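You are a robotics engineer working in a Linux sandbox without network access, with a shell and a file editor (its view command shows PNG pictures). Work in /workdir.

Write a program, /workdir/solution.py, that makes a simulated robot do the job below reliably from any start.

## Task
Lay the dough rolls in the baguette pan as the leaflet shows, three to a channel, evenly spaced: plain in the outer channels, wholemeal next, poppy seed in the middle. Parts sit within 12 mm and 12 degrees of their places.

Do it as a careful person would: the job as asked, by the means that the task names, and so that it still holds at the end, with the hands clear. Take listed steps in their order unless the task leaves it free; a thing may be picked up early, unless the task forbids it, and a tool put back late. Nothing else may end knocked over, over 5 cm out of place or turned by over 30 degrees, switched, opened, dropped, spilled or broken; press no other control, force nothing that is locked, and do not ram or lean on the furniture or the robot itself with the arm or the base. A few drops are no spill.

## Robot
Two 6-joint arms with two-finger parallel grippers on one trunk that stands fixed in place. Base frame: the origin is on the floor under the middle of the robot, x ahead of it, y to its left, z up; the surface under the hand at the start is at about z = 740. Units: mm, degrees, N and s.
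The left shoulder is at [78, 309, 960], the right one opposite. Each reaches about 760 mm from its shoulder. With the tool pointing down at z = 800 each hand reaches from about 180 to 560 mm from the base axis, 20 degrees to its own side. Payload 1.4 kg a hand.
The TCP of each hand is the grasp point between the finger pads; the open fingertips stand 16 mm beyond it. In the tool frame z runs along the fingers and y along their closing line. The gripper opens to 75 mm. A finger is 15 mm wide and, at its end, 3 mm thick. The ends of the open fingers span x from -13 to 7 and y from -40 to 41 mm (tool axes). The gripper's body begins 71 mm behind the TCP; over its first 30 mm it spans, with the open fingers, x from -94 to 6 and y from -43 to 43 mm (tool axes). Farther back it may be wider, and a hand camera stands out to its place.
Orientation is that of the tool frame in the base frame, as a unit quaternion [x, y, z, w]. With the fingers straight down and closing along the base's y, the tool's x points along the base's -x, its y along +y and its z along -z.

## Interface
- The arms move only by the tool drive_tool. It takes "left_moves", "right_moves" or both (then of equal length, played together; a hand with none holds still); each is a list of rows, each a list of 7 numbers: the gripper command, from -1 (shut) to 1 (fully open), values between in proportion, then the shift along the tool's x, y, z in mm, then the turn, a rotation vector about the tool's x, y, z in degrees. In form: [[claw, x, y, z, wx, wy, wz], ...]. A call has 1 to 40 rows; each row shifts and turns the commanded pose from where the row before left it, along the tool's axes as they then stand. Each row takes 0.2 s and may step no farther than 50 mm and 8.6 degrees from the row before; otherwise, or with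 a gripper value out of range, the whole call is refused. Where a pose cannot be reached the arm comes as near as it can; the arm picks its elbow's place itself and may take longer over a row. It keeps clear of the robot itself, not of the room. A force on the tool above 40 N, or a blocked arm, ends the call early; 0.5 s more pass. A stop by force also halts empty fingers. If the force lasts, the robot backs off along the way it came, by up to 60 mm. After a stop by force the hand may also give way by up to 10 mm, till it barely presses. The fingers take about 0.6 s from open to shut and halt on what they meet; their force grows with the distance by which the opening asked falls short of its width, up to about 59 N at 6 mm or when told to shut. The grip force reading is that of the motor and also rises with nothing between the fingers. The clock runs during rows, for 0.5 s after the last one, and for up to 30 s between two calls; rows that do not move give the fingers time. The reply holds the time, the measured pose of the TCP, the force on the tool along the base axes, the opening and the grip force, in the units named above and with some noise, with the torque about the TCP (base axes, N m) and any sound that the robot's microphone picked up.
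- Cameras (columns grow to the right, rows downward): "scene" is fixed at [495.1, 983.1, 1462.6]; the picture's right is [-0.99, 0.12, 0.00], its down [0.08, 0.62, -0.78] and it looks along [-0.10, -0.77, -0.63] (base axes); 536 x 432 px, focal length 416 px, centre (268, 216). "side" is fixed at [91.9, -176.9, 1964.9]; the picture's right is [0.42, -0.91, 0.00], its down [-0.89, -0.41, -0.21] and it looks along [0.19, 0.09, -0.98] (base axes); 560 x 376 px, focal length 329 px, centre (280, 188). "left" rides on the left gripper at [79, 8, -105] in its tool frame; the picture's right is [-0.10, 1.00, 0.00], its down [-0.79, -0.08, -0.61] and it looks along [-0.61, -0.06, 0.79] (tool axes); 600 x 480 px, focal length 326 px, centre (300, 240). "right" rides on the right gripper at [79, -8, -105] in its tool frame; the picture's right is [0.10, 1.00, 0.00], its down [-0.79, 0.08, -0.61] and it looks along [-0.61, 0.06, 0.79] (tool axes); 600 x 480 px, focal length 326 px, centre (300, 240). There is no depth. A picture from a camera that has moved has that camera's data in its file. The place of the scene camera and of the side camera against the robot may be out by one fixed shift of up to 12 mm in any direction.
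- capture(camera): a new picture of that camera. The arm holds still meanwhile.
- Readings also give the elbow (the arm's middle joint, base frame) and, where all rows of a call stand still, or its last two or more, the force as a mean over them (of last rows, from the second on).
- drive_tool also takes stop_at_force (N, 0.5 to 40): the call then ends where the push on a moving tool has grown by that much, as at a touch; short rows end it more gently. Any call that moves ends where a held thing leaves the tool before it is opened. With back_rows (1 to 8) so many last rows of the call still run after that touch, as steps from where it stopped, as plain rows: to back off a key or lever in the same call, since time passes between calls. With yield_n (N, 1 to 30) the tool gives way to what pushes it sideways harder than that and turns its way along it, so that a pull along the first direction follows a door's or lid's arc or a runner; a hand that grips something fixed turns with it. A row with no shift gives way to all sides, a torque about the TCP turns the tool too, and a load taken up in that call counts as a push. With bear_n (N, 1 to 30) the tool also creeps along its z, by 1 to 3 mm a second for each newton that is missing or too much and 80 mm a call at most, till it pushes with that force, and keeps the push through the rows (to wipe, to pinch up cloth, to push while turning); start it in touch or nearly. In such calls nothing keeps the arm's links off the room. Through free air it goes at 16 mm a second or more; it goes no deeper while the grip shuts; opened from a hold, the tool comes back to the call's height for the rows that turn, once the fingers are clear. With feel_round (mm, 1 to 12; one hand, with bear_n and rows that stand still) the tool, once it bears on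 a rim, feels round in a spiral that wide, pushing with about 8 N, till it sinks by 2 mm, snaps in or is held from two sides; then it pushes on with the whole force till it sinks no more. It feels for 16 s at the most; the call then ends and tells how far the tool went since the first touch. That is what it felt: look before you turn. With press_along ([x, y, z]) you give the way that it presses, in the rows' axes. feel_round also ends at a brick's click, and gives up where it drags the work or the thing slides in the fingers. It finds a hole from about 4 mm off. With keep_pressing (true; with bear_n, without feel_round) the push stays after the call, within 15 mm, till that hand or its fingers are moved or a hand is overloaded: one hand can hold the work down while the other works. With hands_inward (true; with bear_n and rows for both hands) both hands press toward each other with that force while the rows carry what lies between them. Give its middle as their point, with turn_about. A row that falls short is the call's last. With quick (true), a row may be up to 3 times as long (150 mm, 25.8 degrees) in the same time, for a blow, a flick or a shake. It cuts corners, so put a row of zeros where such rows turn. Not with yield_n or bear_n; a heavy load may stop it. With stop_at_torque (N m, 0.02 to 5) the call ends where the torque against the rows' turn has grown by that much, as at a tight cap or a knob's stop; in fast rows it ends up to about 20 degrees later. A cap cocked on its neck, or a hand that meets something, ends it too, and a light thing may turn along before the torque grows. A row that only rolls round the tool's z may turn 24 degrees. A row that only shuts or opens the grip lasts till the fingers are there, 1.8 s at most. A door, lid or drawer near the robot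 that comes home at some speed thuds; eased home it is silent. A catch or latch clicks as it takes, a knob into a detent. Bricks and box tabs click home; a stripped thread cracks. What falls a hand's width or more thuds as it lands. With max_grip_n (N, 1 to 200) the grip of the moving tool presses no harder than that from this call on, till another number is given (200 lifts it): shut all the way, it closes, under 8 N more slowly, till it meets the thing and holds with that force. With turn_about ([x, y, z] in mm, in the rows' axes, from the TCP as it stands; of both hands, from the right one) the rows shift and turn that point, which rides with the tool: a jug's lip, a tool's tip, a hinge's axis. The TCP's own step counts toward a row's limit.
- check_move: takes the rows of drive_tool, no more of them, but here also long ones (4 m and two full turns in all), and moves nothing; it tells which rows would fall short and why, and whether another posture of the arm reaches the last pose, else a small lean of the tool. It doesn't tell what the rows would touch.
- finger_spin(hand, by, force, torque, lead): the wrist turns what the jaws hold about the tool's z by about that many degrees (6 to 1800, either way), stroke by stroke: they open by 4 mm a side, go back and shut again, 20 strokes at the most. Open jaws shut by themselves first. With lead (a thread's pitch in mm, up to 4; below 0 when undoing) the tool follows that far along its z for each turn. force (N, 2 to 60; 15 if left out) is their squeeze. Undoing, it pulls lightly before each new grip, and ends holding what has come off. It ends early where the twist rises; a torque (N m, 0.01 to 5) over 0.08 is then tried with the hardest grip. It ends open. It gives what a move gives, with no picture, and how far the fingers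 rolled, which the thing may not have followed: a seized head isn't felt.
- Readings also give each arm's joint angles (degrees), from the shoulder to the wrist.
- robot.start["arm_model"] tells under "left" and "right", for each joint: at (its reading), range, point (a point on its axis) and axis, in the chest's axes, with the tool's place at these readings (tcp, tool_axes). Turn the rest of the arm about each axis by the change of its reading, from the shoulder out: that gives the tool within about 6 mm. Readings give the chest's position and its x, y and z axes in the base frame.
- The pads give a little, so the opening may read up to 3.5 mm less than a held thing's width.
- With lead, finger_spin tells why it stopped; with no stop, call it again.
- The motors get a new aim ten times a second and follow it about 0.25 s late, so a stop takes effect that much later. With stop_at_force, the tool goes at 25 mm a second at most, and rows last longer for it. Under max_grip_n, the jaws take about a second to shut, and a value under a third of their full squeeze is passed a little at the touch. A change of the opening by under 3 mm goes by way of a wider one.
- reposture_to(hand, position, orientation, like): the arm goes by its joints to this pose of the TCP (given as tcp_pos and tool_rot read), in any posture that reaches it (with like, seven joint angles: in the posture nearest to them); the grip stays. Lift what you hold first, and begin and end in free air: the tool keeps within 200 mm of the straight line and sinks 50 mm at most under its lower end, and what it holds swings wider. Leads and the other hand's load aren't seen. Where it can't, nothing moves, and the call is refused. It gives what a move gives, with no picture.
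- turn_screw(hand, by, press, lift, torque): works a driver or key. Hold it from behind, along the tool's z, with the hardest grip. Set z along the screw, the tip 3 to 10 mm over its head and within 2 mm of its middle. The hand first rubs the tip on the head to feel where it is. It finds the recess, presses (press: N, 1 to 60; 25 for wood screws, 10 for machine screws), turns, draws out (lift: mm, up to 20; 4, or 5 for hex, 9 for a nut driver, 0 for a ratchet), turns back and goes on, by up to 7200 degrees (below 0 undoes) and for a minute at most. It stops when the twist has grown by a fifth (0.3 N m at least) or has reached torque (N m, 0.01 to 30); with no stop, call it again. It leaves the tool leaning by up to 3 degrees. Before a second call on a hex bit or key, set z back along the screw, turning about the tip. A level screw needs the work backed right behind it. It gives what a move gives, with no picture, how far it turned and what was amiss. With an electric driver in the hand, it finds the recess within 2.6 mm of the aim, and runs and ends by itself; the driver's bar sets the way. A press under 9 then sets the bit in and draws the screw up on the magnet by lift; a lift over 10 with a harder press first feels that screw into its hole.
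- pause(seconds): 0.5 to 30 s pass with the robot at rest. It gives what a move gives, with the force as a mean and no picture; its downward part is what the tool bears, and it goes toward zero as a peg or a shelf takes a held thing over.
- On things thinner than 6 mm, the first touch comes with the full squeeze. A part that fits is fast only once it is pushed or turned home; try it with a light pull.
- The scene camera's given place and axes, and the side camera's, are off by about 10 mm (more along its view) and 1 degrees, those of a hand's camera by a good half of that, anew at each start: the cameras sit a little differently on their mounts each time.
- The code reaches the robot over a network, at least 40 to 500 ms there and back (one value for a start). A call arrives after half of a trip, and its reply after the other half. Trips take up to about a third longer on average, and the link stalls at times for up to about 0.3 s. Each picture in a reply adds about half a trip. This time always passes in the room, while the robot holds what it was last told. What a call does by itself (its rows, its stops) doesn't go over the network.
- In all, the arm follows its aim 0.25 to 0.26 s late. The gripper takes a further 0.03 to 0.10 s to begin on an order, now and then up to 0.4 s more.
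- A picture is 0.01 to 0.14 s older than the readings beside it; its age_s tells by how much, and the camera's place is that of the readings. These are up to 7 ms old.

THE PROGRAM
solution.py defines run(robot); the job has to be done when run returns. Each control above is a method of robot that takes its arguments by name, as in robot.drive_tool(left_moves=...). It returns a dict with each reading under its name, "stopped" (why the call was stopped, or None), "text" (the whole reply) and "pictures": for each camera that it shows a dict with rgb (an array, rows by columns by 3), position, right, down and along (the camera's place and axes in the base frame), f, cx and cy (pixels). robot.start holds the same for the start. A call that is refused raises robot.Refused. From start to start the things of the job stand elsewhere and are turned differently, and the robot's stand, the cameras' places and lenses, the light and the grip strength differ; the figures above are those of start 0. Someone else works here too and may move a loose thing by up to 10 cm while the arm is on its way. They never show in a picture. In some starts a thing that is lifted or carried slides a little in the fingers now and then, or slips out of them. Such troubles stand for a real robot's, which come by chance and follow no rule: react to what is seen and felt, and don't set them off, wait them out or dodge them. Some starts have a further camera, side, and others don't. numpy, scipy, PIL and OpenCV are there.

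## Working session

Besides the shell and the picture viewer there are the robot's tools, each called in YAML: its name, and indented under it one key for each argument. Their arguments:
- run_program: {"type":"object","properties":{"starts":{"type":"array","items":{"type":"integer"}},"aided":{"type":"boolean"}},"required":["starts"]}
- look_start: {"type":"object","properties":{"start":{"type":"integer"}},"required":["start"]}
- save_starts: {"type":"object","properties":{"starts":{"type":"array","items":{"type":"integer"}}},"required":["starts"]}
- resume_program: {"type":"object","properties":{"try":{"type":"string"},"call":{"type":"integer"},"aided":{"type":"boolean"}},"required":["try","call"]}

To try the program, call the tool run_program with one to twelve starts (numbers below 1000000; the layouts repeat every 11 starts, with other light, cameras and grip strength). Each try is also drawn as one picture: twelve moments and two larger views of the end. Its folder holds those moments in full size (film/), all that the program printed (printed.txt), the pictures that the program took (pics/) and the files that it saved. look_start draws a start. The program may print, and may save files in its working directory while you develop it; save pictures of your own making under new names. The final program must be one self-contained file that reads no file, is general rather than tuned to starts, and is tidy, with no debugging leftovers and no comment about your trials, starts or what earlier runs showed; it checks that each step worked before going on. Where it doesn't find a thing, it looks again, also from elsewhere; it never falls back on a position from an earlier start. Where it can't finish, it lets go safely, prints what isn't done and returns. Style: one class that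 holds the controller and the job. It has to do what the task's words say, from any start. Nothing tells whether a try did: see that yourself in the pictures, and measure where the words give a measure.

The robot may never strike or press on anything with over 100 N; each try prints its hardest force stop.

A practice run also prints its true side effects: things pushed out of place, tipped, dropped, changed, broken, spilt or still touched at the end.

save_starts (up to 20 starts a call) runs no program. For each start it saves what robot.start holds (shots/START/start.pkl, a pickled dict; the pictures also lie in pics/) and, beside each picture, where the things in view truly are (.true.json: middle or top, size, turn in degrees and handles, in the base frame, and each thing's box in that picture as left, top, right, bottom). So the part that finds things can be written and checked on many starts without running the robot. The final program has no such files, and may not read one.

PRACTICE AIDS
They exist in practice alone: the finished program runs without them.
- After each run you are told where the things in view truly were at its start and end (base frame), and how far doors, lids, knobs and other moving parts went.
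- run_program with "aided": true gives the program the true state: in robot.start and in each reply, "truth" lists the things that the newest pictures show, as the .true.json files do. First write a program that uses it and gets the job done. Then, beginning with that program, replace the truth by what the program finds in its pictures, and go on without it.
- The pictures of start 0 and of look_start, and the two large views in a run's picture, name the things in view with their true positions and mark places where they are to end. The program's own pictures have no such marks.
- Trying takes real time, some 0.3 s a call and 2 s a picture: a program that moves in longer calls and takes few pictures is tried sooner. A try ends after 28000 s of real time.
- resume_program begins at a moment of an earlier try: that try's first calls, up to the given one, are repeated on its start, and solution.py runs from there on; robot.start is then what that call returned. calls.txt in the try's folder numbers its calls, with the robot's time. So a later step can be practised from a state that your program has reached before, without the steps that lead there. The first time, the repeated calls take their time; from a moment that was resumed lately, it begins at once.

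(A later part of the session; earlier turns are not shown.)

```bash
cd /workdir && cat src/c2.py
```

```text
    # ---- Measuring outlines in a hand camera's picture.

    def view_from(self, hand, picture):
        arm, view = self.arms[hand], view_of(picture)
        view.hand, view.joints, view.gap = hand, read_joints(hand, self.reply), self.reply[hand + "_finger_gap"]
        view.blocks, view.measured = list(arm.blocks), []
        view.fingers, view.finger_pieces = arm.fingers, finger_pieces(view.gap)
        view.hand_mask = np.zeros(view.rgb.shape[:2], np.uint8)
        cover(view, np.linalg.inv(arm.mount), [gripper_body(view.gap), *view.finger_pieces], view.hand_mask)
        grey = np.median(view.rgb[view.hand_mask > 0], axis=0) + 15
        view.rgb, view.grey = view.rgb * np.clip(grey.mean() / grey, 0.88, 1.12).astype(np.float32), grey.mean()
        view.hand_mask = cv2.dilate(view.hand_mask, np.ones((15, 15)))
        view.free = cv2.distanceTransform(np.pad(1 - view.hand_mask, 1), cv2.DIST_L2, 3)[1:-1, 1:-1]
        self.last_view = view
        return view

    def things(self):
        return [thing for thing in (self.pan, *self.boards, *self.rolls) if thing]

    def lying(self, but=None):
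        return without(self.rolls, [but] + [arm.held for arm in self.arms.values()])

    def sight(self, view, wanted):
        """For the things wanted, the visible stretches of their outlines and how they move with the estimate."""
        arm = self.arms[view.hand]
        errors = self.mean[view.blocks] + NUDGES
        from_tool = np.linalg.inv(arm.mount @ pose_from(errors[:, MOUNT]))
        from_room = from_tool @ np.linalg.inv(true_tool(view.hand, view.joints, errors))
        view.eye = np.linalg.inv(from_room[0])
        hidden = np.zeros(view.rgb.shape[:2], np.uint8)
        cover(view, from_tool[0], [gripper_body(view.gap)], hidden)
        layers = {"fingers": 0, "platform": 2e3, "pan": 3e3, "board": 4e3}
        platform = SimpleNamespace(kind="platform", block=0)

        def distance(thing):
            middle = self.mean[thing.block, :3]
            return layers.get(thing.kind, 1 if thing is arm.held else
                              np.linalg.norm(middle - view.eye[:3, 3]) - 3 * np.clip(middle[Z] - TABLE - 27, 0, 25))

        things = sorted([view.fingers, platform, *without(self.things(), wanted), *without(wanted, [view.fingers])],
                        key=distance)
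        sights, last = [], max(map(distance, wanted))
        for thing in things:
            if distance(thing) > last or thing.kind in KINDS and distance(thing) > 650:
                continue
            if thing is platform:
                cover(view, from_room[0], [grid(PLATFORM[:, X], span(PLATFORM[1, Y]), PLATFORM[:, Z])], hidden)
                continue
            columns, poses = np.add.outer(6 * np.array(view.blocks), np.arange(6)).ravel(), from_tool
            pieces = view.finger_pieces if thing is view.fingers else thing.pieces
            if thing is not view.fingers:
                own = pose_from(self.mean[thing.block] + NUDGES[:7, 0])
                frames = from_tool if thing is arm.held else from_room
                poses = np.r_[frames @ own[0], frames[0] @ own[1:]]
                columns = np.r_[columns, 6 * thing.block + np.arange(6)]
            if without([thing], wanted):
                cover(view, poses[0], pieces, hidden)
                continue
            points, pixels, normals, free = outline(view, poses[0], pieces, hidden, 2.0 + (thing.kind in layers))
            free &= np.linalg.norm(carry(poses[0], points), axis=1) < (700 if thing.kind in layers else 560)
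            if thing.kind in KINDS and thing is not arm.held and self.pan:
                to_pan = np.linalg.inv(self.pose_of(self.pan))
                free &= ~behind_pan(carry(to_pan @ own[0], points), (to_pan @ view.eye)[:3, 3])
            if free.sum() < 4:
                continue
            across = (project(view, carry(poses, points[free])) * normals[free, 2]).sum(-1)
            effects = np.zeros((free.sum(), self.mean.size))
            effects[:, columns] = (across[1:] - across[0]).T / 1e-4
            sights.append(SimpleNamespace(thing=thing, points=points[free], pixels=pixels[free], normals=normals[free],
                                          effects=effects, share=free.mean(), range=np.linalg.norm(poses[0, :3, 3])))
        return sights

    def align(self, view, things, searches=()):
        """Updates the estimate by the outlines of things, after a wide search for each group in `searches`."""
        prior, root = self.mean.copy(), np.linalg.cholesky(self.cov)
        error, known = np.zeros(len(root)), np.eye(len(root))
        for group in searches:
            sights = self.sight(view, group) if group else []
            if not sights:
                continue
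            doubt = np.linalg.inv(np.linalg.cholesky(known)).T
            effects = np.concatenate([s.effects for s in sights]) @ root
            reach = int(np.clip(3.5 * np.sqrt(((effects @ doubt) ** 2).sum(1).mean()), 6, 70))
            scores = np.concatenate([edge_scores(view, s.thing.kind, s.pixels, s.normals, reach) for s in sights])
            error += doubt @ likeliest_shift(scores, effects @ doubt, self.rng)
            known += effects.T @ effects / len(effects) / 2.0 ** 2
            self.mean = prior + (root @ error).reshape(-1, 6)
        for spread in (4.0, 2.5, 2.0, 1.5) if searches else (2.5, 2.0, 1.5):
            sights = self.sight(view, things) if things else []
            if not sights:
                self.mean = prior
                return []
            for s in sights:
                scores = edge_scores(view, s.thing.kind, s.pixels, s.normals, int(2 * spread) + 4)
                s.misses, s.strengths = nearest_edges(scores, spread)
            effects = np.concatenate([s.effects for s in sights]) @ root
            misses = np.concatenate([s.misses for s in sights])
            trust = np.concatenate([np.clip(s.strengths - 0.3, 0, 1) / EDGE_NOISE[s.thing.kind] ** 2 for s in sights])
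            aims, left = misses + effects @ error, misses
            for _ in range(3):
                weights = trust / (1 + (left / (spread / 2)) ** 2) ** 2
                known = np.eye(len(root)) + effects.T @ (effects * weights[:, None])
                error = np.linalg.solve(known, effects.T @ (weights * aims))
                left = aims - effects @ error
            self.mean = prior + (root @ error).reshape(-1, 6)
        self.cov = root @ np.linalg.solve(known, root.T)
        self.cov = (self.cov + self.cov.T) / 2
        for s, part in zip(sights, np.split(left, np.cumsum([len(s.misses) for s in sights]))):
            s.misses = part
            s.found = (np.abs(part) < max(1.5, 300 / s.range)) & (s.strengths > 0.45)
        return sights

    def measure(self, view):
        """Aligns all that a view has not been used for yet, and checks that the rolls are where they were."""
        things = without([view.fingers, *self.things()], view.measured)
        alone = [thing for thing in things if thing is view.fingers or thing is self.arms[view.hand].held]
        searches = [] if view.measured else [[thing] for thing in alone] + [without(things, alone)]
        sights = self.align(view, things, searches)
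        view.measured += things
        for sight in sights:
            if not without([sight.thing], self.lying()) and len(sight.found) >= 18 and sight.range < 450:
                self.review(view, sight)
        return sights

    def fit_roll(self, view, roll, may_turn=True):
        """Fits a roll to a view; if its outline is only partly found, also as slim as it looks lying on its side."""
        start, fits = (self.mean, self.cov), []
        _, y, z, _ = np.linalg.inv(self.level_pose(roll)) @ view.eye[:, 3]
        for tilt, handicap in ((self.mean[roll.block, TILT], 0), (np.arctan2(-y, z) + np.pi / 2, 0.08)):
            self.mean, self.cov = (values.copy() for values in start)
            self.mean[roll.block, TILT] = tilt
            self.shift_onto_edges([view], roll, spreads([5, 5, 2.5], [4, 3.5, 0]), 20)
            sight = next(iter(self.align(view, [roll])), None)
            fits.append((sight.found.mean() - handicap if sight else 0, sight, self.mean, self.cov))
            if not (may_turn and 0.4 < fits[-1][0] < 0.85):
                break
        _, sight, self.mean, self.cov = max(fits, key=lambda fit: fit[0])
        return sight

    def review(self, view, sight):
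        """Fits a roll anew if its outline was not found; doubts it if that fails, and drops it in a good view.

        Outlines show less well in the pan, so a roll that was laid there is given up less soon."""
        roll, found = sight.thing, sight.found.mean()
        upright = roll.belief is not None and self.ready(roll)
        laid = upright and self.in_pan(roll)
        if found < 0.75:
            mean, cov = self.mean.copy(), self.cov.copy()
            self.loosen(roll, spreads([8, 8, 3], [5, 4, 0]))
            anew = self.fit_roll(view, roll, may_turn=not laid)
            if anew and anew.share > 0.55 and anew.found.mean() > max(0.8, found + 0.2):
                found = anew.found.mean()
                if roll.belief is not None and abs(self.mean[roll.block, TILT] - mean[roll.block, TILT]) > DEG:
                    roll.belief = np.maximum(roll.belief, roll.belief.max() - 3)
            else:
                self.mean, self.cov = mean, cov
        absent = found < 0.3 or kind_seen(view, self.pose_of(roll)) not in (None, roll.kind)
        roll.doubted = absent or found < (0.4 if roll.kind == "poppy" else 0.55)
        good_view = sight.share > 0.75 and sight.range < 330
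        roll.strikes = (roll.strikes + good_view) * roll.doubted
        if good_view and roll.strikes >= (3 if laid and not absent else 1):
            self.lose(roll, self.mean[roll.block, :3].copy(), upright)

    def lose(self, roll, point, upright):
        """Drops a roll that is not where it was thought to be, to be looked for round a point."""
        roll.last_at, roll.was_upright = point, upright
        self.forget(roll)
        if self.pan and roll.belief is not None:
            self.lost.append(roll)
            self.suspect(point)

    def suspect(self, point):
        """Notes that a missing roll may well lie near a point."""
        distances = np.linalg.norm((self.spots() - point)[:, :2], axis=1)
        self.unseen = np.maximum(self.unseen, 0.1) + 5 * np.exp(-0.5 * (distances / 90) ** 2)

    def recognise(self, roll):
        """Takes a newly found roll for the nearest one of its kind that was lost."""
        def distance(old):
            return np.linalg.norm(old.last_at - self.mean[roll.block, :3]) if old.kind == roll.kind else np.inf

        old = min(self.lost, key=distance, default=None)
        if old and distance(old) < 140:
            self.lost = without(self.lost, [old])
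            roll.tries, roll.looks, roll.was_upright = old.tries, old.looks * (distance(old) < 25), old.was_upright
            roll.restings = old.restings

    def discover(self, view):
        """Adds the rolls that a view shows and that are not known yet."""
        def apart(poses, roll):
            return poses[shared_length(poses, self.pose_of(roll)) < (0.4 if self.lost else 0.05)]

        guesses, heights = roll_guesses(view)[:5000], self.pan and self.heights(self.lying() if self.lost else ())
        for roll in self.lying():
            guesses = apart(guesses, roll)
        for _ in range(12):
            if not len(guesses):
                break
            guess, kind = guesses[0], kind_seen(view, guesses[0])
            guesses = guesses[np.abs(guesses - guess)[:, :2].dot([60, 0, 0, 1]).max(1) > 9]
            if kind is None:
                continue
            values = values_of(guess)
            if self.pan:
                z, values[PITCH], _ = resting(heights, *values[[X, Y, YAW]])
                ray = view.eye[:3, 3] - values[:3]
                values[:3] += ray * (z - values[Z]) / ray[Z]
            roll = self.new_thing(kind, values, spreads([50, 50, 6], [20, 5, 0.01]),
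                                  tries=0, restings=0, looks=0, strikes=0, belief=None, doubted=False, was_upright=False)
            state = self.mean.copy(), self.cov.copy()
            sight = self.fit_roll(view, roll)
            if sight and whole_outline(sight) and kind_seen(view, self.pose_of(roll)) == kind and all(
                    roll_gap(self.pose_of(roll), self.pose_of(other)) > -9 for other in self.lying()):
                roll.doubted = sight.found.mean() < 0.85
                self.recognise(roll)
                self.rolls.append(roll)
                view.measured.append(roll)
                guesses = apart(guesses, roll)
            else:
                self.mean, self.cov = state
                self.forget(roll)

    def in_pan(self, roll):
        return over_pan((np.linalg.inv(self.pose_of(self.pan)) @ self.pose_of(roll))[:3, 3])

    def rest_of(self, roll):
        return resting(self.heights(self.lying(but=roll)), *self.mean[roll.block, [X, Y, YAW]])

    def judge_tilts(self, view, undisturbed=False):
        """Lets new rolls rest on what is under them, and weighs how each roll in a view is turned about its axis."""
        for roll in self.lying():
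            if roll.belief is None:
                z, pitch, even = self.rest_of(roll)
                laid = even and (roll.was_upright or undisturbed and z > TABLE + ROLL_FLAT + 3)
                roll.belief = tilt_prior(0, 2 * DEG, 0.03 if laid else 0.6 if even else 0.9)
                self.observe(self.entries(roll.block, [Z, PITCH]), [z + (not laid), pitch],
                             [0.6, 0.6 * DEG] if laid else [3, 4 * DEG])
        on_flat = [roll for roll in self.lying() if not self.in_pan(roll)]
        for s in self.sight(view, on_flat) if on_flat else []:
            if s.share > 0.5 and s.range < 400 and not s.thing.doubted:
                s.thing.belief = s.thing.belief + tilt_evidence(view, s, self.mean[s.thing.block, YAW:])
                self.mean[s.thing.block, TILT] = TILTS[s.thing.belief.argmax()]

    def shift_onto_edges(self, views, thing, spread, reach):
        """Moves one thing, by about this spread, to where its outline best fits these views.

        Returns how distinct the edges there are that fix its distance from the robot."""
        sights = [(view, s) for view in views for s in self.sight(view, [thing])]
        if not sights:
            return 0.0
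        scores = np.concatenate([edge_scores(view, thing.kind, s.pixels, s.normals, reach) for view, s in sights])
        effects = np.concatenate([s.effects[:, 6 * thing.block:][:, :6] for _, s in sights])
        step = spread * likeliest_shift(scores, effects * spread, self.rng)
        self.mean[thing.block] += step
        nearness = np.exp(-0.5 * ((np.arange(-reach, reach + 1) - (effects @ step)[:, None]) / 3) ** 2)
        telling = effects[:, X] ** 2 / ((effects[:, :2] ** 2).sum(1) + 1e-9) + 1e-6
        return np.average((scores * nearness).max(1), weights=telling)

    def find_outline(self, views, kind, start):
        """Finds the pan or a board near a pose, trying several distances from the robot."""
        thing, fits = self.new_thing(kind, values_of(start), spreads([50, 50, 0.1], [10, 0.01, 0.01])), []
        self.shift_onto_edges(views, thing, spreads([25, 25, 0], [3, 0, 0]), 70)
        rough = self.mean[thing.block].copy()
        for x in start[X, 3] - 10 + span(42, 7):
            self.mean[thing.block] = np.r_[x, rough[1:]]
            self.shift_onto_edges(views, thing, spreads([6, 6, 0], [0.8, 0, 0]), 18)
            fit = self.shift_onto_edges(views, thing, spreads([2.5, 2.5, 0], [0.3, 0, 0]), 10)
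            fits.append((fit, self.mean[thing.block].copy()))
        self.mean[thing.block] = max(fits, key=lambda option: option[0])[1]
        return thing

    def map_table(self, views):
        """Builds the picture of the table anew from views of both hands; False if they do not agree on the pan."""
        for thing in self.things():
            self.forget(thing)
        self.pan, self.boards = None, []
        for view in views:
            view.blocks[DRIFT] = self.new_block(np.zeros(6), ARM_SPREADS[DRIFT])
        pans = [self.map_side([view for view in views if view.hand == hand]) for hand in SIDES]
        agreed = all(pans) and np.abs(step_between(*map(self.pose_of, pans))).max() < 45
        if agreed:
            left, right = (self.entries(pan.block, [X, Y, YAW]) for pan in pans)
            self.observe(left - right, 0, [0.3, 0.3, 0.03 * DEG])
            self.leaflet = self.pose_of(self.pan) @ shift(LEAFLET_FOOT)
            self.forget(pans[0])
            for roll in self.rolls:
                roll.doubted |= self.in_pan(roll)
            for view in views:
                self.judge_tilts(view, undisturbed=True)
        else:
            self.pan = None
        self.free_blocks += [view.blocks[DRIFT] for view in views]
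        return agreed

    def map_side(self, views):
        """Finds the rolls, the board and the pan in one hand's views; returns the pan, or None."""
        self.pan = None
        self.find_mount(views)
        for view in views:
            self.measure(view)
            self.discover(view)
        place = find_pan(views)
        if place is not None:
            self.pan = self.find_outline(views, "pan", place)
            beside = shift(*np.array(BOARD_BESIDE_PAN) * [1, SIDES[views[0].hand]])
            self.boards.append(self.find_outline(views, "board", self.pose_of(self.pan) @ beside))
            self.leaflet = self.pose_of(self.pan) @ shift(LEAFLET_FOOT)
            for view in views:
                self.measure(view)
            self.start_over(views, [self.pan, self.boards[-1]])
        return self.pan

    def find_mount(self, views):
        """Finds how a hand's camera sits on its mount, from where the fingers show in all its views."""
        fingers = views[0].fingers
        self.mean[fingers.block] = 0
        for scale, reach in ((1.0, 40), (0.4, 14), (0.15, 6)):
            self.shift_onto_edges(views, fingers, ARM_SPREADS[MOUNT] * scale, reach)
        self.set_block(fingers.block, self.mean[fingers.block], spreads(1.3, 0.5))

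    def start_over(self, views, things):
        """Aligns one hand's views once more, so that a wrong first match in one of them does not stay."""
        for view in views:
            view.measured = []
            for part in (OFFSET, FLEX, DRIFT, FOOT):
                self.set_block(view.blocks[part], self.mean[view.blocks[part]] * (part != DRIFT), ARM_SPREADS[part])
        self.trust_readings(views[0].hand)
        for thing in things:
            self.set_block(thing.block, self.mean[thing.block], spreads([12, 12, 0.1], [2, 0.01, 0.01]))
        for roll in self.rolls:
            if self.nearer_hand(self.pose_of(roll)) == views[0].hand:
                x, y, _, yaw, _, _ = self.mean[roll.block]
                z, pitch, _ = resting(self.heights(), x, y, yaw)
                self.set_block(roll.block, [x, y, z, yaw, pitch, 0], spreads([10, 10, 3], [3, 4, 0.01]))
        for view in views:
            self.measure(view)
```

```bash
cd /workdir && cat src/c3.py src/c4.py
```

```text
    # ---- Moving.

    def send(self, hand, rows):
        """Plays rows; False if they were cut short."""
        for first in range(0, len(rows), 40):
            self.reply = self.robot.drive_tool(**{hand + "_moves": rows[first:first + 40]}, max_grip_n=GRIP_FORCE)
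            halted = SIDES if self.reply["stopped"] else [hand] * ("out of reach" in self.reply["text"])
            for name in halted:
                self.stay(name)
            if halted:
                return False
        return True

    def stay(self, hand):
        """Makes the arm's present pose its aim, which is not known after rows that were cut short."""
        self.arms[hand].aim = read_joints(hand, self.reply)
        position, orientation, like = (list(self.reply[f"{hand}_{name}"])
                                       for name in ("tcp_pos", "tool_rot", "joint angles"))
        with suppress(self.robot.Refused):
            self.reply = self.robot.reposture_to(hand=hand, position=position, orientation=orientation, like=like)

    def drive(self, hand, goals, stride=45.0, rest=2):
        """Moves through these readings of the joints, aiming each joint ahead by what its friction holds it back."""
        arm, now = self.arms[hand], read_joints(hand, self.reply)
        path, lead = [arm.aim], arm.aim - now
        for goal in goals:
            way, play = goal - now, joint_play(goal)
            goes_on = (lead * np.sign(way) > 0.6 * play) & (np.abs(lead) < 1.5 * play) & (np.abs(way).max() < 15 * DEG)
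            stays = (np.abs(way) < 0.06 * DEG) & (np.abs(lead) < 1.5 * play)
            lead = np.where(goes_on | stays, lead, play * np.sign(way) * (0.8 + 0.2 * ramp(np.abs(way), 0, DEG)))
            path.append(goal + lead)
            now = goal
        claw, arm.aim = arm.gap / 37.5 - 1, path[-1]
        rest += 6 * (np.array(path)[:, ELBOW].min() < STEADY_ELBOW)
        return self.send(hand, rows_along(hand, path, claw, stride) + [[claw, 0, 0, 0, 0, 0, 0]] * rest)

    def set_gap(self, hand, gap):
        self.arms[hand].gap = gap
        self.send(hand, [[gap / 37.5 - 1, 0, 0, 0, 0, 0, 0]] * 2)
        return self.reply[hand + "_finger_gap"]

    def line(self, hand, pose, stride=20.0):
        """Moves the tool straight to a pose."""
        start = self.tool(hand)
        count = int(np.linalg.norm(pose[:3, 3] - start[:3, 3]) / 20) + 1
        goals = self.joints_for(hand, np.array([blend(start, pose, (i + 1) / count) for i in range(count)]))
        return joint_margin(goals).min() > 0 and self.drive(hand, goals, stride)

    def miss(self, hand, pose):
        return np.linalg.norm(self.tool(hand)[:3, 3] - pose[:3, 3])

    def ease_to(self, hand, pose):
        """Comes down to a pose along the fingers, making up for the arm's lag; whether it got there."""
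        if not (self.line(hand, pose @ shift(z=-9), 14) and self.line(hand, pose, 8)):
            return False
        for _ in range(2):
            if 2 < self.miss(hand, pose) < 10 and not self.line(hand, pose, 8):
                break
        return self.miss(hand, pose) < 7.5

    def back_off(self, hand):
        """Draws the hand back along its fingers, or straight up where that is out of reach."""
        tool = self.tool(hand)
        for pose in (tool @ shift(z=-HOVER), shift(z=HOVER) @ tool, tool @ shift(z=-HOVER / 2)):
            if joint_margin(self.joints_for(hand, pose)) > 0:
                return self.line(hand, pose)
        return False

    def obstacles(self, but=None):
        return cv2.dilate(self.heights(self.lying(but)), np.ones((3, 3)))

    def room(self, hand, joints, points, heights):
        """The room that the hand has at these readings, both truly and as the robot's own guard sees it."""
        return np.minimum(room_above(heights, self.tool(hand, joints), points), guard_room(hand, joints, points))

    def hand_points(self, hand):
        arm = self.arms[hand]
        points = gripper_points(max(arm.gap, self.reply[hand + "_finger_gap"]))
        if arm.held:
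            skin = carry(self.pose_of(arm.held), roll_skin(span(78, 9))[:, ::8].reshape(-1, 3))
            points = np.r_[points, np.c_[skin, np.full(len(skin), -0.1)]]
        return points

    def travel(self, hand, goal):
        """Goes to a posture by the lowest way that is clear of everything, with the other arm parked."""
        for other in without(SIDES, [hand]):
            self.park(other)
        return self.swing_to(hand, goal)

    def park(self, hand):
        goal = PARK * [SIDES[hand], 1, 1, 1, 1, 1]
        if np.abs(read_joints(hand, self.reply) - goal).max() > 8 * DEG:
            self.swing_to(hand, goal)

    def swing_to(self, hand, goal):
        now, stride = read_joints(hand, self.reply), 35 if self.arms[hand].held else 48
        if joint_margin(goal) < 0:
            return False
        if self.pan is None:
            return self.drive(hand, [goal], stride)
        heights = cv2.dilate(self.heights(self.lying()), np.ones((9, 9)))
        points, best = self.hand_points(hand), (-np.inf, None)
        wanted = min(18, self.room(hand, np.array([now, goal]), points, heights).min() - 1)
        middle = inverse(hand, station(hand, 10, 330, 1010, 8, 0))
        ways = [[]] + [[end + share * (middle - end) * [0, 1, 1, 1, 1, 0] for end in (now, goal)]
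                       for share in (0.2, 0.4, 0.7, 1.0)]
        for way in ways + [[middle], [ways[-1][0], middle, ways[-1][1]]]:
            path = [now, *way, goal]
            joints = np.concatenate([np.linspace(a, b, 14) for a, b in zip(path, path[1:])])
            room = self.room(hand, joints, points, heights).min()
            best = max(best, (room, path[1:]), key=lambda option: option[0])
            if room >= wanted:
                break
        return self.drive(hand, best[1], stride, rest=3)

    # ---- Looking.

    def snap(self, hand):
        return self.view_from(hand, self.robot.capture(camera=hand)["pictures"][hand])

    def survey(self):
        """Looks over the table with both hands and maps it; once more, from farther round, if that fails."""
        for turn in (0, -18, 18):
            views = []
            for hand in SIDES:
                for swing, *rest, gap in STATIONS:
                    self.arms[hand].gap = gap
                    self.travel(hand, inverse(hand, station(hand, swing + turn, *rest)))
                    views.append(self.snap(hand))
            if self.map_table(views):
                self.unseen = np.where(np.abs(SPOTS[:, Y]) > PAN_HALF[Y] - 40, 1.0, 0.2)
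                for view in views:
                    self.tick_off(view)
                return True
        return False

    def look(self, hand, search=False):
        """Takes a picture and brings everything in line with it; rolls that have moved are looked for anew."""
        view, known = self.snap(hand), len(self.rolls)
        self.drift(hand, view.joints)
        view.sights = self.measure(view)
        if search or len(self.rolls) < known or not self.all_known():
            self.discover(view)
            self.tick_off(view)
        self.judge_tilts(view)
        return view

    def spots(self):
        return carry(self.pose_of(self.pan), SPOTS)

    def tick_off(self, view):
        self.unseen *= 1 - 0.85 * sight_quality(view, view.eye, self.spots(), 70)

    def look_from_best(self, merit_of, hands=SIDES, search=False):
        """Looks from the posture whose camera pose has the highest merit; False if none has any."""
        heights, options = cv2.dilate(self.heights(self.lying()), np.ones((15, 15))), []
        for hand in hands:
            arm, now = self.arms[hand], read_joints(hand, self.reply)
            joints = postures(self.rng)
            merits = merit_of(arm.open_view, self.tool(hand, joints) @ arm.mount)
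            merits = merits / (1 + 0.1 * np.abs(joints - now).max(1))
            order = np.argsort(-merits)[:300]
            order = order[self.room(hand, joints[order], gripper_points(75), heights) > 22]
            options += [(merits[i], hand, joints[i]) for i in order[:1] if merits[i] > 0]
        if options:
            _, hand, joints = max(options, key=lambda option: option[0])
            self.arms[hand].gap = 75.0
            self.travel(hand, joints)
            self.look(hand, search)
        return bool(options)

    def all_known(self):
        return all(sum(roll.kind == kind for roll in self.rolls) >= len(PLACES_ALONG) * RECIPE.count(kind)
                   for kind in KINDS)

    def seek_rolls(self):
        """Looks where a roll is likeliest to have been overlooked."""
        weights = np.sqrt(self.unseen)
        drawn = self.rng.choice(len(SPOTS), 220, p=weights / weights.sum())
        points, weights = self.spots()[drawn], weights[drawn]
        self.look_from_best(lambda view, eyes: sight_quality(view, eyes, points, 70) @ weights, search=True)

    def study(self, roll):
        """Looks closely at a roll: from above if it is in doubt, else from where its likely tilts differ most."""
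        pose, telling = self.level_pose(roll), telling_sides(roll.belief)
        spine = carry(pose, grid(span(72, 5), [0], [0]))

        def merit_of(view, eyes):
            x, y, z = carry(np.linalg.inv(pose), eyes[:, :3, 3]).T
            nearness = 1 / np.maximum(x ** 2 + y ** 2 + z ** 2, 170 ** 2)
            if roll.doubted:
                return sight_quality(view, eyes, spine, 22).min(-1) * z * nearness
            seen = sight_quality(view, eyes, spine, 22, steep=(0.25, 0.3)).min(-1) > 0.5
            return seen * np.interp(np.arctan2(-y, z), TILTS, telling) * np.hypot(y, z) * nearness

        roll.looks += 1
        self.look_from_best(merit_of, [self.nearer_hand(pose)])

    def nearer_hand(self, *poses):
        return "left" if sum(pose[Y, 3] for pose in poses) > 0 else "right"
```

```bash
cd /workdir && cat src/c5.py src/c6.py
```

```text
    # ---- Planning.

    def places(self):
        """The places in the pan, in the leaflet's order: channel by channel, from the far side."""
        pan = self.pose_of(self.pan)
        return [SimpleNamespace(number=number, channel=channel, along=along, kind=RECIPE[channel],
                                pose=pan @ shift((2 - channel) * CHANNEL, along, PAN_FLOOR + ROLL_FLAT) @ spin(Z, np.pi / 2))
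                for number, (channel, along) in enumerate(product(range(len(RECIPE)), PLACES_ALONG))]

    def sits_in(self, roll, place):
        along, across, up, yaw, pitch, _ = values_of(np.linalg.inv(place.pose) @ self.level_pose(roll))
        slack = 1.0 if roll.tries < 3 else 1.35
        return (roll.kind == place.kind and np.linalg.norm([along, across, up]) < 8 * slack
                and np.hypot(wrapped(yaw, np.pi), pitch) < 8 * slack * DEG
                and chance_near(roll.belief, 0, 12.5 * DEG) > 0.5)

    def still_to_do(self):
        """The rolls that are not in a place, and the places without their roll."""
        rolls, places = self.lying(), []
        for place in self.places():
            there = [roll for roll in rolls if self.sits_in(roll, place)][:1]
            rolls = without(rolls, there)
            places += [] if there else [place]
        return rolls, places

    def grips_on(self, hand, roll, heights, depth):
        """The ways to take hold of a roll that the arm can reach: tool poses in the roll's level frame, with costs."""
        along, pitch, lean, flip = grid(np.r_[span(48, 9), -55, 55, -61, 61], span(64, 17) * DEG, span(56, 29) * DEG,
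                                        [0, np.pi]).T
        level, gaps = self.level_pose(roll), 2 * ROLL_WIDE * girth(along)
        poses = shift(along) @ spin(X, lean) @ pointing_down(flip, 0, pitch) @ shift(z=depth - FINGERTIP)
        tips = carry(level @ poses, fingertips(gaps - PAD_GIVE))
        lack = np.maximum(height_at(heights, tips) + 0.5 - tips[..., Z], 0).max(1)
        shallower = lack / np.maximum(-(level @ poses)[:, Z, Z], 0.1)
        poses = poses @ shift(z=-shallower)
        joints = self.joints_for(hand, level @ poses)
        costs = (slant_cost(level @ poses) + strain_cost(joints) + (along / 24) ** 2 + (shallower / 2.5) ** 2
                 + self.rng.uniform(0, 1.5 * roll.tries + 0.01, len(along)))
        keep = np.isfinite(costs) & (shallower < depth + 1)
        return SimpleNamespace(poses=poses[keep], costs=costs[keep], gaps=gaps[keep], depths=depth - shallower[keep])

    def way_in(self, hand, poses, gap, heights):
        """The cost of coming down along the fingers to each pose; infinite where there is no room."""
        joints, points = self.joints_for(hand, poses[:, None] @ shift(z=[0, -12, -30, -HOVER])), gripper_points(gap)
        reachable, joints = joint_margin(joints).min(1) > DEG, np.nan_to_num(joints)
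        clear = reachable & (self.room(hand, joints, points, heights).min(1) > -0.5)
        costs = 8 * ramp(guard_room(hand, joints, points).min(1), 10, 0) ** 2 + stretch_cost(joints).mean(1)
        return np.where(clear, costs, np.inf)

    def best_release(self, hand, holds, gap, targets, costs, heights):
        """The cheapest way to let go of a roll, held in one of these ways, at one of these targets."""
        hold, target = np.nonzero(np.isfinite(costs))
        poses = targets[target] @ holds[hold]
        costs = costs[hold, target] + slant_cost(poses)
        order = np.argsort(costs)[:6000]
        costs[order] += strain_cost(self.joints_for(hand, poses[order]))
        order = order[np.argsort(costs[order])]
        best, tips = None, gripper_points(gap)[:TIP_POINTS]
        for chunk in np.array_split(order, np.arange(50, 900, 50))[:-1]:
            chunk = chunk[costs[chunk] < (best.cost if best else np.inf)]
            if not len(chunk):
                break
            drops = np.maximum(-room_above(heights, poses[chunk], tips), 0)
            ways = self.way_in(hand, shift(z=drops + 1 + OPENING / 2) @ poses[chunk], gap + OPENING, heights)
            totals = np.where(drops < 11, costs[chunk] + ways + (drops / 4) ** 2 + drops / 4, np.inf)
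            i = totals.argmin()
            if totals[i] < (best.cost if best else np.inf):
                best = SimpleNamespace(cost=totals[i], hold=hold[chunk[i]], target=target[chunk[i]],
                                       pose=shift(z=drops[i]) @ poses[chunk[i]])
        return best

    def targets_for(self, hand, roll, place, holds):
        """Poses for a roll in a place, or on this hand's board if there is none, and their costs for each hold."""
        if place:
            flip, tilt = grid([0, np.pi], np.array([0, 3, -3, 6, -6]) * DEG).T
            targets = place.pose @ spin(Z, flip) @ spin(X, tilt)
            facing = -(targets @ holds[:, None])[..., Y, X] * (np.sign(place.along) or SIDES[hand])
            return targets, (tilt / DEG / 1.3) ** 2 + 2 * (facing < 0)
        board = self.pose_of(self.boards[list(SIDES).index(hand)])
        x, yaw = grid(span(BOARD_HALF[X] - 45, 27), np.arange(12) * np.pi / 6).T
        spots = board @ shift(x, 0, BOARD_TOP + ROLL_HIGH - 1.5) @ spin(Z, yaw)
        free = np.min([roll_gap(spots, self.pose_of(other)) for other in self.lying(but=roll)] + [x * 0 + 70], axis=0)
        fits = (free > 16) & (np.abs(x) + ROLL_HALF * np.abs(np.cos(yaw)) < BOARD_HALF[X] - 30)
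        costs = np.where(fits, ((70 - free) / 20) ** 2 + ((spots[:, X, 3] - 400) / 70) ** 2 + np.sin(yaw) ** 2, np.inf)
        best, tilts = np.argsort(costs)[:14], TILTS[::2]
        targets = (spots[best, None] @ spin(X, tilts)).reshape(-1, 4, 4)
        costs = costs[best, None] + righting_cost(roll.belief, tilts - TILTS[roll.belief.argmax()])
        return targets, np.tile(costs.ravel(), (len(holds), 1))

    def plan(self, roll, place=None, tow=None):
        """The cheapest way to take a roll to a place, to tow it by a given shift, or else to take it to the board."""
        hand = self.nearer_hand(self.pose_of(roll), *([place.pose] if place else []))
        heights, level, tilt = self.obstacles(but=roll), self.level_pose(roll), self.mean[roll.block, TILT]
        grips = self.grips_on(hand, roll, heights, SHALLOW if place and roll.tries < 4 else DEEP)
        holds = spin(X, -tilt) @ grips.poses
        if place:
            firm = (grips.depths > SHALLOW - 0.5) & (np.abs(grips.poses[:, X, 3]) < 45)
            outlook = np.where(firm & (np.abs(holds[:, Z, Y]) < 0.62), slant_cost(holds), np.inf)
        elif tow is None:
            turns = span(96, 25) * DEG
            outlook = slant_cost(spin(X, turns)[:, None] @ grips.poses) + righting_cost(roll.belief, turns)[:, None]
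            outlook = np.where(np.abs(grips.poses[:, X, 3]) < 50, outlook.min(0), np.inf)
        else:
            outlook = np.zeros(len(holds))
        order, best = np.argsort(grips.costs + outlook)[:1500], None
        for chunk in np.array_split(order, np.arange(40, len(order), 40)):
            chunk = chunk[grips.costs[chunk] + outlook[chunk] < (best.cost - 1 if best else np.inf)]
            if not len(chunk):
                break
            for spare, extra in ((19, 0), (11, 2)):
                gap, poses = np.median(grips.gaps[chunk]) + spare, grips.poses[chunk]
                # A leaning hand comes with its lower finger close to the roll, so that it stays off the ground.
                lean = (level @ poses)[:, Z, Y]
                offsets = np.sign(lean) * ramp(np.abs(lean), 0.25, 0.5) * ((gap - grips.gaps[chunk]) / 2 - 3)
                entries = level @ poses @ shift(y=offsets, z=-4 * np.abs(lean))
                # In a channel the open fingers come to stand on its flanks, and slide down these as they close.
                slides = np.clip(-room_above(heights, entries, gripper_points(gap)[:TIP_POINTS]), 0, 8 * self.in_pan(roll))
                ways = self.way_in(hand, shift(z=slides) @ entries, gap, heights) + slides / 3
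                clear = np.isfinite(ways)
                if not clear.any():
                    continue
                targets, costs = (self.targets_for(hand, roll, place, holds[chunk[clear]]) if tow is None
                                  else ((tow @ self.pose_of(roll))[None], 0))
                costs = costs + (grips.costs[chunk] + ways + extra)[clear, None]
                release = self.best_release(hand, holds[chunk[clear]], 34, targets, costs, heights)
                if release and (not best or release.cost < best.cost):
                    best = SimpleNamespace(hand=hand, roll=roll, place=place, tow=tow, cost=release.cost, gap=gap,
                                           grip=poses[clear][release.hold], offset=offsets[clear][release.hold],
                                           depth=grips.depths[chunk[clear]][release.hold], slide=slides[clear][release.hold])
                if clear.all():
                    break
        return best

    def plan_tow(self, roll):
        """A plan to draw a roll nearer, if it lies far out and the way is free."""
        pose = self.pose_of(roll)
        way = (SHOULDER * [1, SIDES[self.nearer_hand(pose)], 1] - pose[:3, 3])[:2]
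        tow = shift(*TOW * way / np.linalg.norm(way), BOARD_TOP)
        free = all(roll_gap(tow @ pose, self.pose_of(other)) > 12 for other in self.lying(but=roll))
        return self.plan(roll, tow=tow) if free and np.linalg.norm(way) > HANDY_REACH else None

    def tilt_known(self, roll):
        """Whether a roll's tilt is sure enough; less will do for one that is in hand or has been handled often."""
        sure = np.interp(roll.tries, [3, MOST_TRIES - 2], [0.92, 0.4]) - 0.12 * bool(without([roll], self.lying()))
        return chance_near(roll.belief, TILTS[roll.belief.argmax()], 9 * DEG) > sure

    def ready(self, roll):
        """Whether a roll is known to lie near enough to upright to go straight into the pan."""
        return self.tilt_known(roll) and abs(self.mean[roll.block, TILT]) < 20 * DEG

    def pairings(self, rolls, places):
        """Which roll goes to which place: each hand on its own side, awkward rolls last, far ones first."""
        costs = np.full((len(rolls), len(places)), 1e6)
        for i, roll in enumerate(rolls):
            start = self.pose_of(roll)
            shoulder = SHOULDER * [1, SIDES[self.nearer_hand(start)], 1]
            haste = start[X, 3] / 500 - 3 * (not self.ready(roll) or start[X, 3] > 690) - roll.tries / 2
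            for j, place in enumerate(places):
                stretch = max(np.linalg.norm((place.pose[:3, 3] - shoulder)[:2]) - 500, 0)
                if roll.kind == place.kind:
                    costs[i, j] = (((place.pose - start)[Y, 3] / 100) ** 2 + (stretch / 60) ** 2
                                   + (haste + 40) * place.channel - 50 * (roll_gap(start, place.pose) < -10))
        pairs = [(rolls[i], places[j]) for i, j in zip(*linear_sum_assignment(costs)) if costs[i, j] < 1e6]
        return sorted(pairs, key=lambda pair: pair[1].number)

    def step_for(self, roll, place):
        """The next step in getting a roll to a place: a plan, a roll to study, or None."""
        for other in self.lying(but=roll):
            if roll_gap(place.pose, self.pose_of(other)) < 0 or lies_on(self.pose_of(other), self.pose_of(roll)):
                return self.plan(other) if other.tries < MOST_TRIES else None
        handy = not self.in_pan(roll) and self.mean[roll.block, X] < HANDY_REACH and self.rest_of(roll)[2]
        if not self.tilt_known(roll) and roll.looks < (MOST_LOOKS if handy else 1):
            return SimpleNamespace(roll=roll, hand=None)
        plans = [self.plan(roll, place)] if self.ready(roll) else [None]
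        if (not plans[0] or plans[0].cost > 22) and not (self.ready(roll) and roll.restings >= 2):
            plans.append(self.plan(roll) or self.plan_tow(roll))
            if plans[1] and self.ready(roll) and roll.tries:
                plans[1].cost += 25
        return min(filter(None, plans), key=lambda plan: plan.cost, default=None)

    def next_step(self):
        """The next thing to do for the rolls that are known, or None."""
        for roll in self.rolls:
            if roll.doubted and roll.looks < MOST_LOOKS:
                return SimpleNamespace(roll=roll, hand=None)
        rolls, places = self.still_to_do()
        pairs = self.pairings([roll for roll in rolls if roll.tries < MOST_TRIES], places)
        return next(filter(None, (self.step_for(*pair) for pair in pairs)), None)

    # ---- Handling rolls.

    def holds(self, hand):
        return 16 < self.reply[hand + "_finger_gap"] < 42

    def carry_out(self, plan):
        hand = plan.hand
        plan.roll.tries += 1
        plan.roll.restings += not plan.place and self.ready(plan.roll) and not self.in_pan(plan.roll)
        if not self.grasp(plan):
            return
        if plan.tow is not None:
            self.line(hand, plan.tow @ self.tool(hand), 10)
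            self.let_go(hand)
            return
        self.back_off(hand)
        if self.check_hold(hand):
            self.put(hand, plan.place)

    def grasp(self, plan):
        """Takes hold of a roll; False, with the hand open and clear, if that did not work."""
        hand, roll, arm = plan.hand, plan.roll, self.arms[plan.hand]
        arm.gap = plan.gap

        def beside(back):
            return shift(z=plan.slide) @ self.level_pose(roll) @ plan.grip @ shift(y=plan.offset, z=-back)

        if not self.travel(hand, self.joints_for(hand, beside(HOVER))):
            return self.withdraw(hand)
        self.look(hand)
        if without([roll], self.rolls):
            return False
        arrived = self.line(hand, beside(32))
        self.look(hand)
        if without([roll], self.rolls) or not arrived or not self.ease_to(hand, beside(0)):
            return self.withdraw(hand)
        if plan.slide:
            self.line(hand, shift(z=-plan.slide - 5) @ beside(0), 3)
        arm.gap = 0.0
        if abs(plan.offset) > 1 and not plan.slide:
            self.line(hand, shift(z=-1.5) @ self.level_pose(roll) @ plan.grip, 3)
        self.set_gap(hand, 0.0)
        if not self.holds(hand):
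            self.set_gap(hand, plan.gap)
            return self.withdraw(hand, roll)
        x, _, z, yaw, pitch, tilt = values_of(np.linalg.inv(self.tool(hand)) @ self.pose_of(roll))
        self.set_block(roll.block, [x, 0, z, np.round(yaw / np.pi) * np.pi, pitch, tilt],
                       spreads([2, 0.5, 2], [2, 4, 0.01]))
        arm.held, arm.first_gap, arm.taken_at = roll, self.reply[hand + "_finger_gap"], self.tool(hand)
        return True

    def withdraw(self, hand, touched=None):
        self.back_off(hand)
        if touched:
            self.loosen(touched, spreads([3, 3, 1], [3, 1, 0]))
        self.look(hand)
        return False

    def loosen(self, thing, spread):
        index = np.arange(6) + 6 * thing.block
        self.cov[index, index] += spread ** 2

    def check_hold(self, hand):
        """Measures how the roll lies in the fingers; False if it has slipped out."""
        arm = self.arms[hand]
        roll = arm.held
        if self.holds(hand):
            self.loosen(roll, spreads([5, 0.2, 2], [0.5, 6, 0]))
            self.look(hand)
            self.feel_tilt(hand)
            return True
        arm.held = None
        roll.looks = 0
        self.lose(roll, self.tool(hand)[:3, 3], False)
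        self.set_gap(hand, 75.0)
        self.look(hand, search=True)
        return False

    def feel_tilt(self, hand):
        """Doubts the held roll's tilt if the fingers have closed farther than they should on it."""
        arm, gap = self.arms[hand], self.reply[hand + "_finger_gap"]
        roll, hold = arm.held, np.linalg.inv(self.pose_of(arm.held))
        square = abs(hold[X, 3]) < 16 and abs(hold[Z, Y]) < 0.13
        if square and arm.first_gap < UPRIGHT_GAP and self.tilt_known(roll):
            roll.belief = roll.belief - 12 * (np.abs(wrapped(TILTS - TILTS[roll.belief.argmax()], np.pi)) < 9 * DEG)
            roll.belief = np.maximum(roll.belief, roll.belief.max() - 3)
        elif gap < max(arm.first_gap - 1.2, UPRIGHT_GAP * square) and self.tilt_known(roll):
            roll.belief = tilt_prior(TILTS[roll.belief.argmax()], 9 * DEG, 0.02)

    def release_plan(self, hand, place):
        """Where to let go of the held roll: in its place, else on the board, else where it was taken from."""
        arm = self.arms[hand]
        holds = np.linalg.inv(self.pose_of(arm.held))[None]
        for goal in (place, None) if place and self.tilt_known(arm.held) else (None,):
            targets, costs = self.targets_for(hand, arm.held, goal and self.places()[goal.number], holds)
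            release = self.best_release(hand, holds, self.reply[hand + "_finger_gap"], targets, costs, self.obstacles())
            if release:
                release.place = goal
                return release
        return SimpleNamespace(pose=shift(z=4) @ arm.taken_at, place=None)

    def put(self, hand, place):
        """Lays the held roll down, after a last look from just above at how it lies in the fingers."""
        release = self.release_plan(hand, place)
        for last_chance in (False, False, False, False, True):
            if self.holds(hand) and self.miss(hand, release.pose @ shift(z=-40)) > 45:
                self.travel(hand, self.joints_for(hand, release.pose @ shift(z=-HOVER)))
            arrived = self.holds(hand) and self.line(hand, release.pose @ shift(z=-40))
            if not self.check_hold(hand):
                return
            anew = self.release_plan(hand, release.place)
            steady = arrived and np.abs(step_between(release.pose, anew.pose)).max() < 12
            if steady or last_chance:
                gap = self.reply[hand + "_finger_gap"]
                down = self.ease_to(hand, (anew if steady else release).pose)
                if down and steady and anew.place:
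                    self.seat(hand, anew.pose)
                if down or last_chance or self.reply[hand + "_finger_gap"] < gap - 3:
                    break
                self.suspect(release.pose[:3, 3])
                anew = self.release_plan(hand, None)
            release = anew
            self.back_off(hand)
        self.let_go(hand)

    def seat(self, hand, pose):
        """Rocks the held roll sideways under a light push, so that it sinks to the middle of its channel.

        Let go against one flank, it would roll down that and end up tilted."""
        x, y, _ = self.pose_of(self.pan)[:3, :1] * [0, 3.5, -3.5, 2.5, -2.5, 0]
        self.drive(hand, self.joints_for(hand, shift(x, y, -7) @ pose), 4)
        self.line(hand, shift(z=0.7) @ self.tool(hand))

    def let_go(self, hand):
        """Opens the fingers a little, draws back and looks at how the roll has come to lie."""
        arm = self.arms[hand]
        roll = arm.held
        if not self.holds(hand):
            self.back_off(hand)
            self.check_hold(hand)
            return
        values = values_of(self.tool(hand) @ self.pose_of(roll))
        arm.gap = self.reply[hand + "_finger_gap"] + OPENING
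        self.line(hand, shift(z=3) @ self.tool(hand))
        arm.held, roll.looks = None, 0
        roll.belief = settled(roll.belief, values[TILT] - TILTS[roll.belief.argmax()])
        self.mean[roll.block] = values
        z, pitch, _ = self.rest_of(roll)
        self.set_block(roll.block, [*values[:2], z, values[YAW], pitch, TILTS[roll.belief.argmax()]],
                       spreads([3, 3, 1], [3, 1.5, 0.01]))
        self.back_off(hand)
        self.look(hand)

    # ---- The job.

    def make_room(self):
        """Slides the pan outward a little if its near channel lies too close under the robot for a hand."""
        farthest = self.mean[self.pan.block, X] + MOST_SLIDE
        for _ in range(3):
            way = min(NEAREST_CHANNEL - self.places()[-1].pose[X, 3], farthest - self.mean[self.pan.block, X])
            if way > 5:
                self.slide_pan(self.nearer_hand(self.pose_of(self.pan)), way)

    def slide_pan(self, hand, way):
        """Sets the shut fingers into a channel, pushes the pan along by its flank and measures where it has got to."""
        def fingers_at(across, height=20):
            return (self.pose_of(self.pan) @ shift(CHANNEL + across, 0, height + FINGERTIP)
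                    @ pointing_down(-SIDES[hand] * np.pi / 2))

        self.arms[hand].gap = 0.0
        if not self.travel(hand, self.joints_for(hand, fingers_at(8) @ shift(z=-HOVER))):
            return
        self.look(hand)
        if self.ease_to(hand, fingers_at(8)):
            moved, beyond = 0.0, 15.0
            while moved < way - 3 and beyond < 90 and abs(self.reply[hand + "_force"][X]) < 25:
                beyond += max(way - moved, 8) * 0.8
                if not self.drive(hand, [self.joints_for(hand, fingers_at(23 + beyond, 12))], 4):
                    break
                tip = (np.linalg.inv(self.pose_of(self.pan)) @ self.tool(hand) @ shift(z=FINGERTIP))[:3, 3]
                moved = tip[X] - CHANNEL - FLANK_FOOT - tip[Z]
            self.mean[self.pan.block, X] += np.clip(moved, 0, way + 10)
            self.drive(hand, [self.joints_for(hand, fingers_at(12, 26))], 8)
            self.loosen(self.pan, spreads([7, 3, 0], [1, 0, 0]))
        self.back_off(hand)
        for name, (*posture, gap) in product(SIDES, STATIONS[1:3]):
            self.arms[name].gap = gap
            self.travel(name, inverse(name, station(name, *posture)))
            self.look(name)

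    def inspect(self):
        """Looks at every place in the pan once more."""
        points = np.array([place.pose[:3, 3] for place in self.places()])
        left = np.ones(len(points))
        for _ in range(7):
            if left.max() < 0.5:
                break
            self.look_from_best(lambda view, eyes: sight_quality(view, eyes, points, 65) @ left)
            left *= 1 - sight_quality(self.last_view, self.last_view.eye, points, 55)

    def fill_pan(self):
        """Looks for missing rolls for a while, does what can be done, and ends after an inspection finds no more."""
        inspected, searches, patience = False, 0, 8
        for _ in range(MOST_STEPS):
            step = None if patience and not self.all_known() else self.next_step()
            if step and step.hand:
                unseen, inspected = self.unseen.sum(), False
                self.carry_out(step)
                patience = 4 * (self.unseen.sum() > unseen)
            elif step:
                self.study(step.roll)
            elif patience and not self.all_known():
                patience -= 1
                self.seek_rolls()
            elif searches < MOST_SEARCHES and not self.all_known():
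                for roll in self.lost if searches % 8 == 0 else []:
                    self.suspect(roll.last_at)
                searches += 1
                self.seek_rolls()
            elif not inspected:
                self.inspect()
                inspected = True
            else:
                break

    def clear_away(self, hand):
        """Lays down a roll that is still in the fingers and takes the hand clear."""
        if self.arms[hand].held:
            self.put(hand, None)
        self.park(hand)

    def run(self):
        troubles = (self.robot.Refused, ArithmeticError, ValueError)
        try:
            if self.survey():
                self.make_room()
                self.fill_pan()
        except troubles as trouble:
            print("Stopped early:", trouble)
        for hand in sorted(SIDES, key=lambda name: not self.arms[name].held):
            with suppress(*troubles):
                self.clear_away(hand)
        places = self.still_to_do()[1] if self.pan else None
        if places is None:
            print("Not done: the pan was not found.")
        elif places:
            print("Not done: no roll lies right in", ", ".join(
                f"channel {place.channel + 1} at {place.along:.0f} mm" for place in places))
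        else:
            print("All rolls lie in their places.")


def run(robot):
    Baker(robot).run()
```

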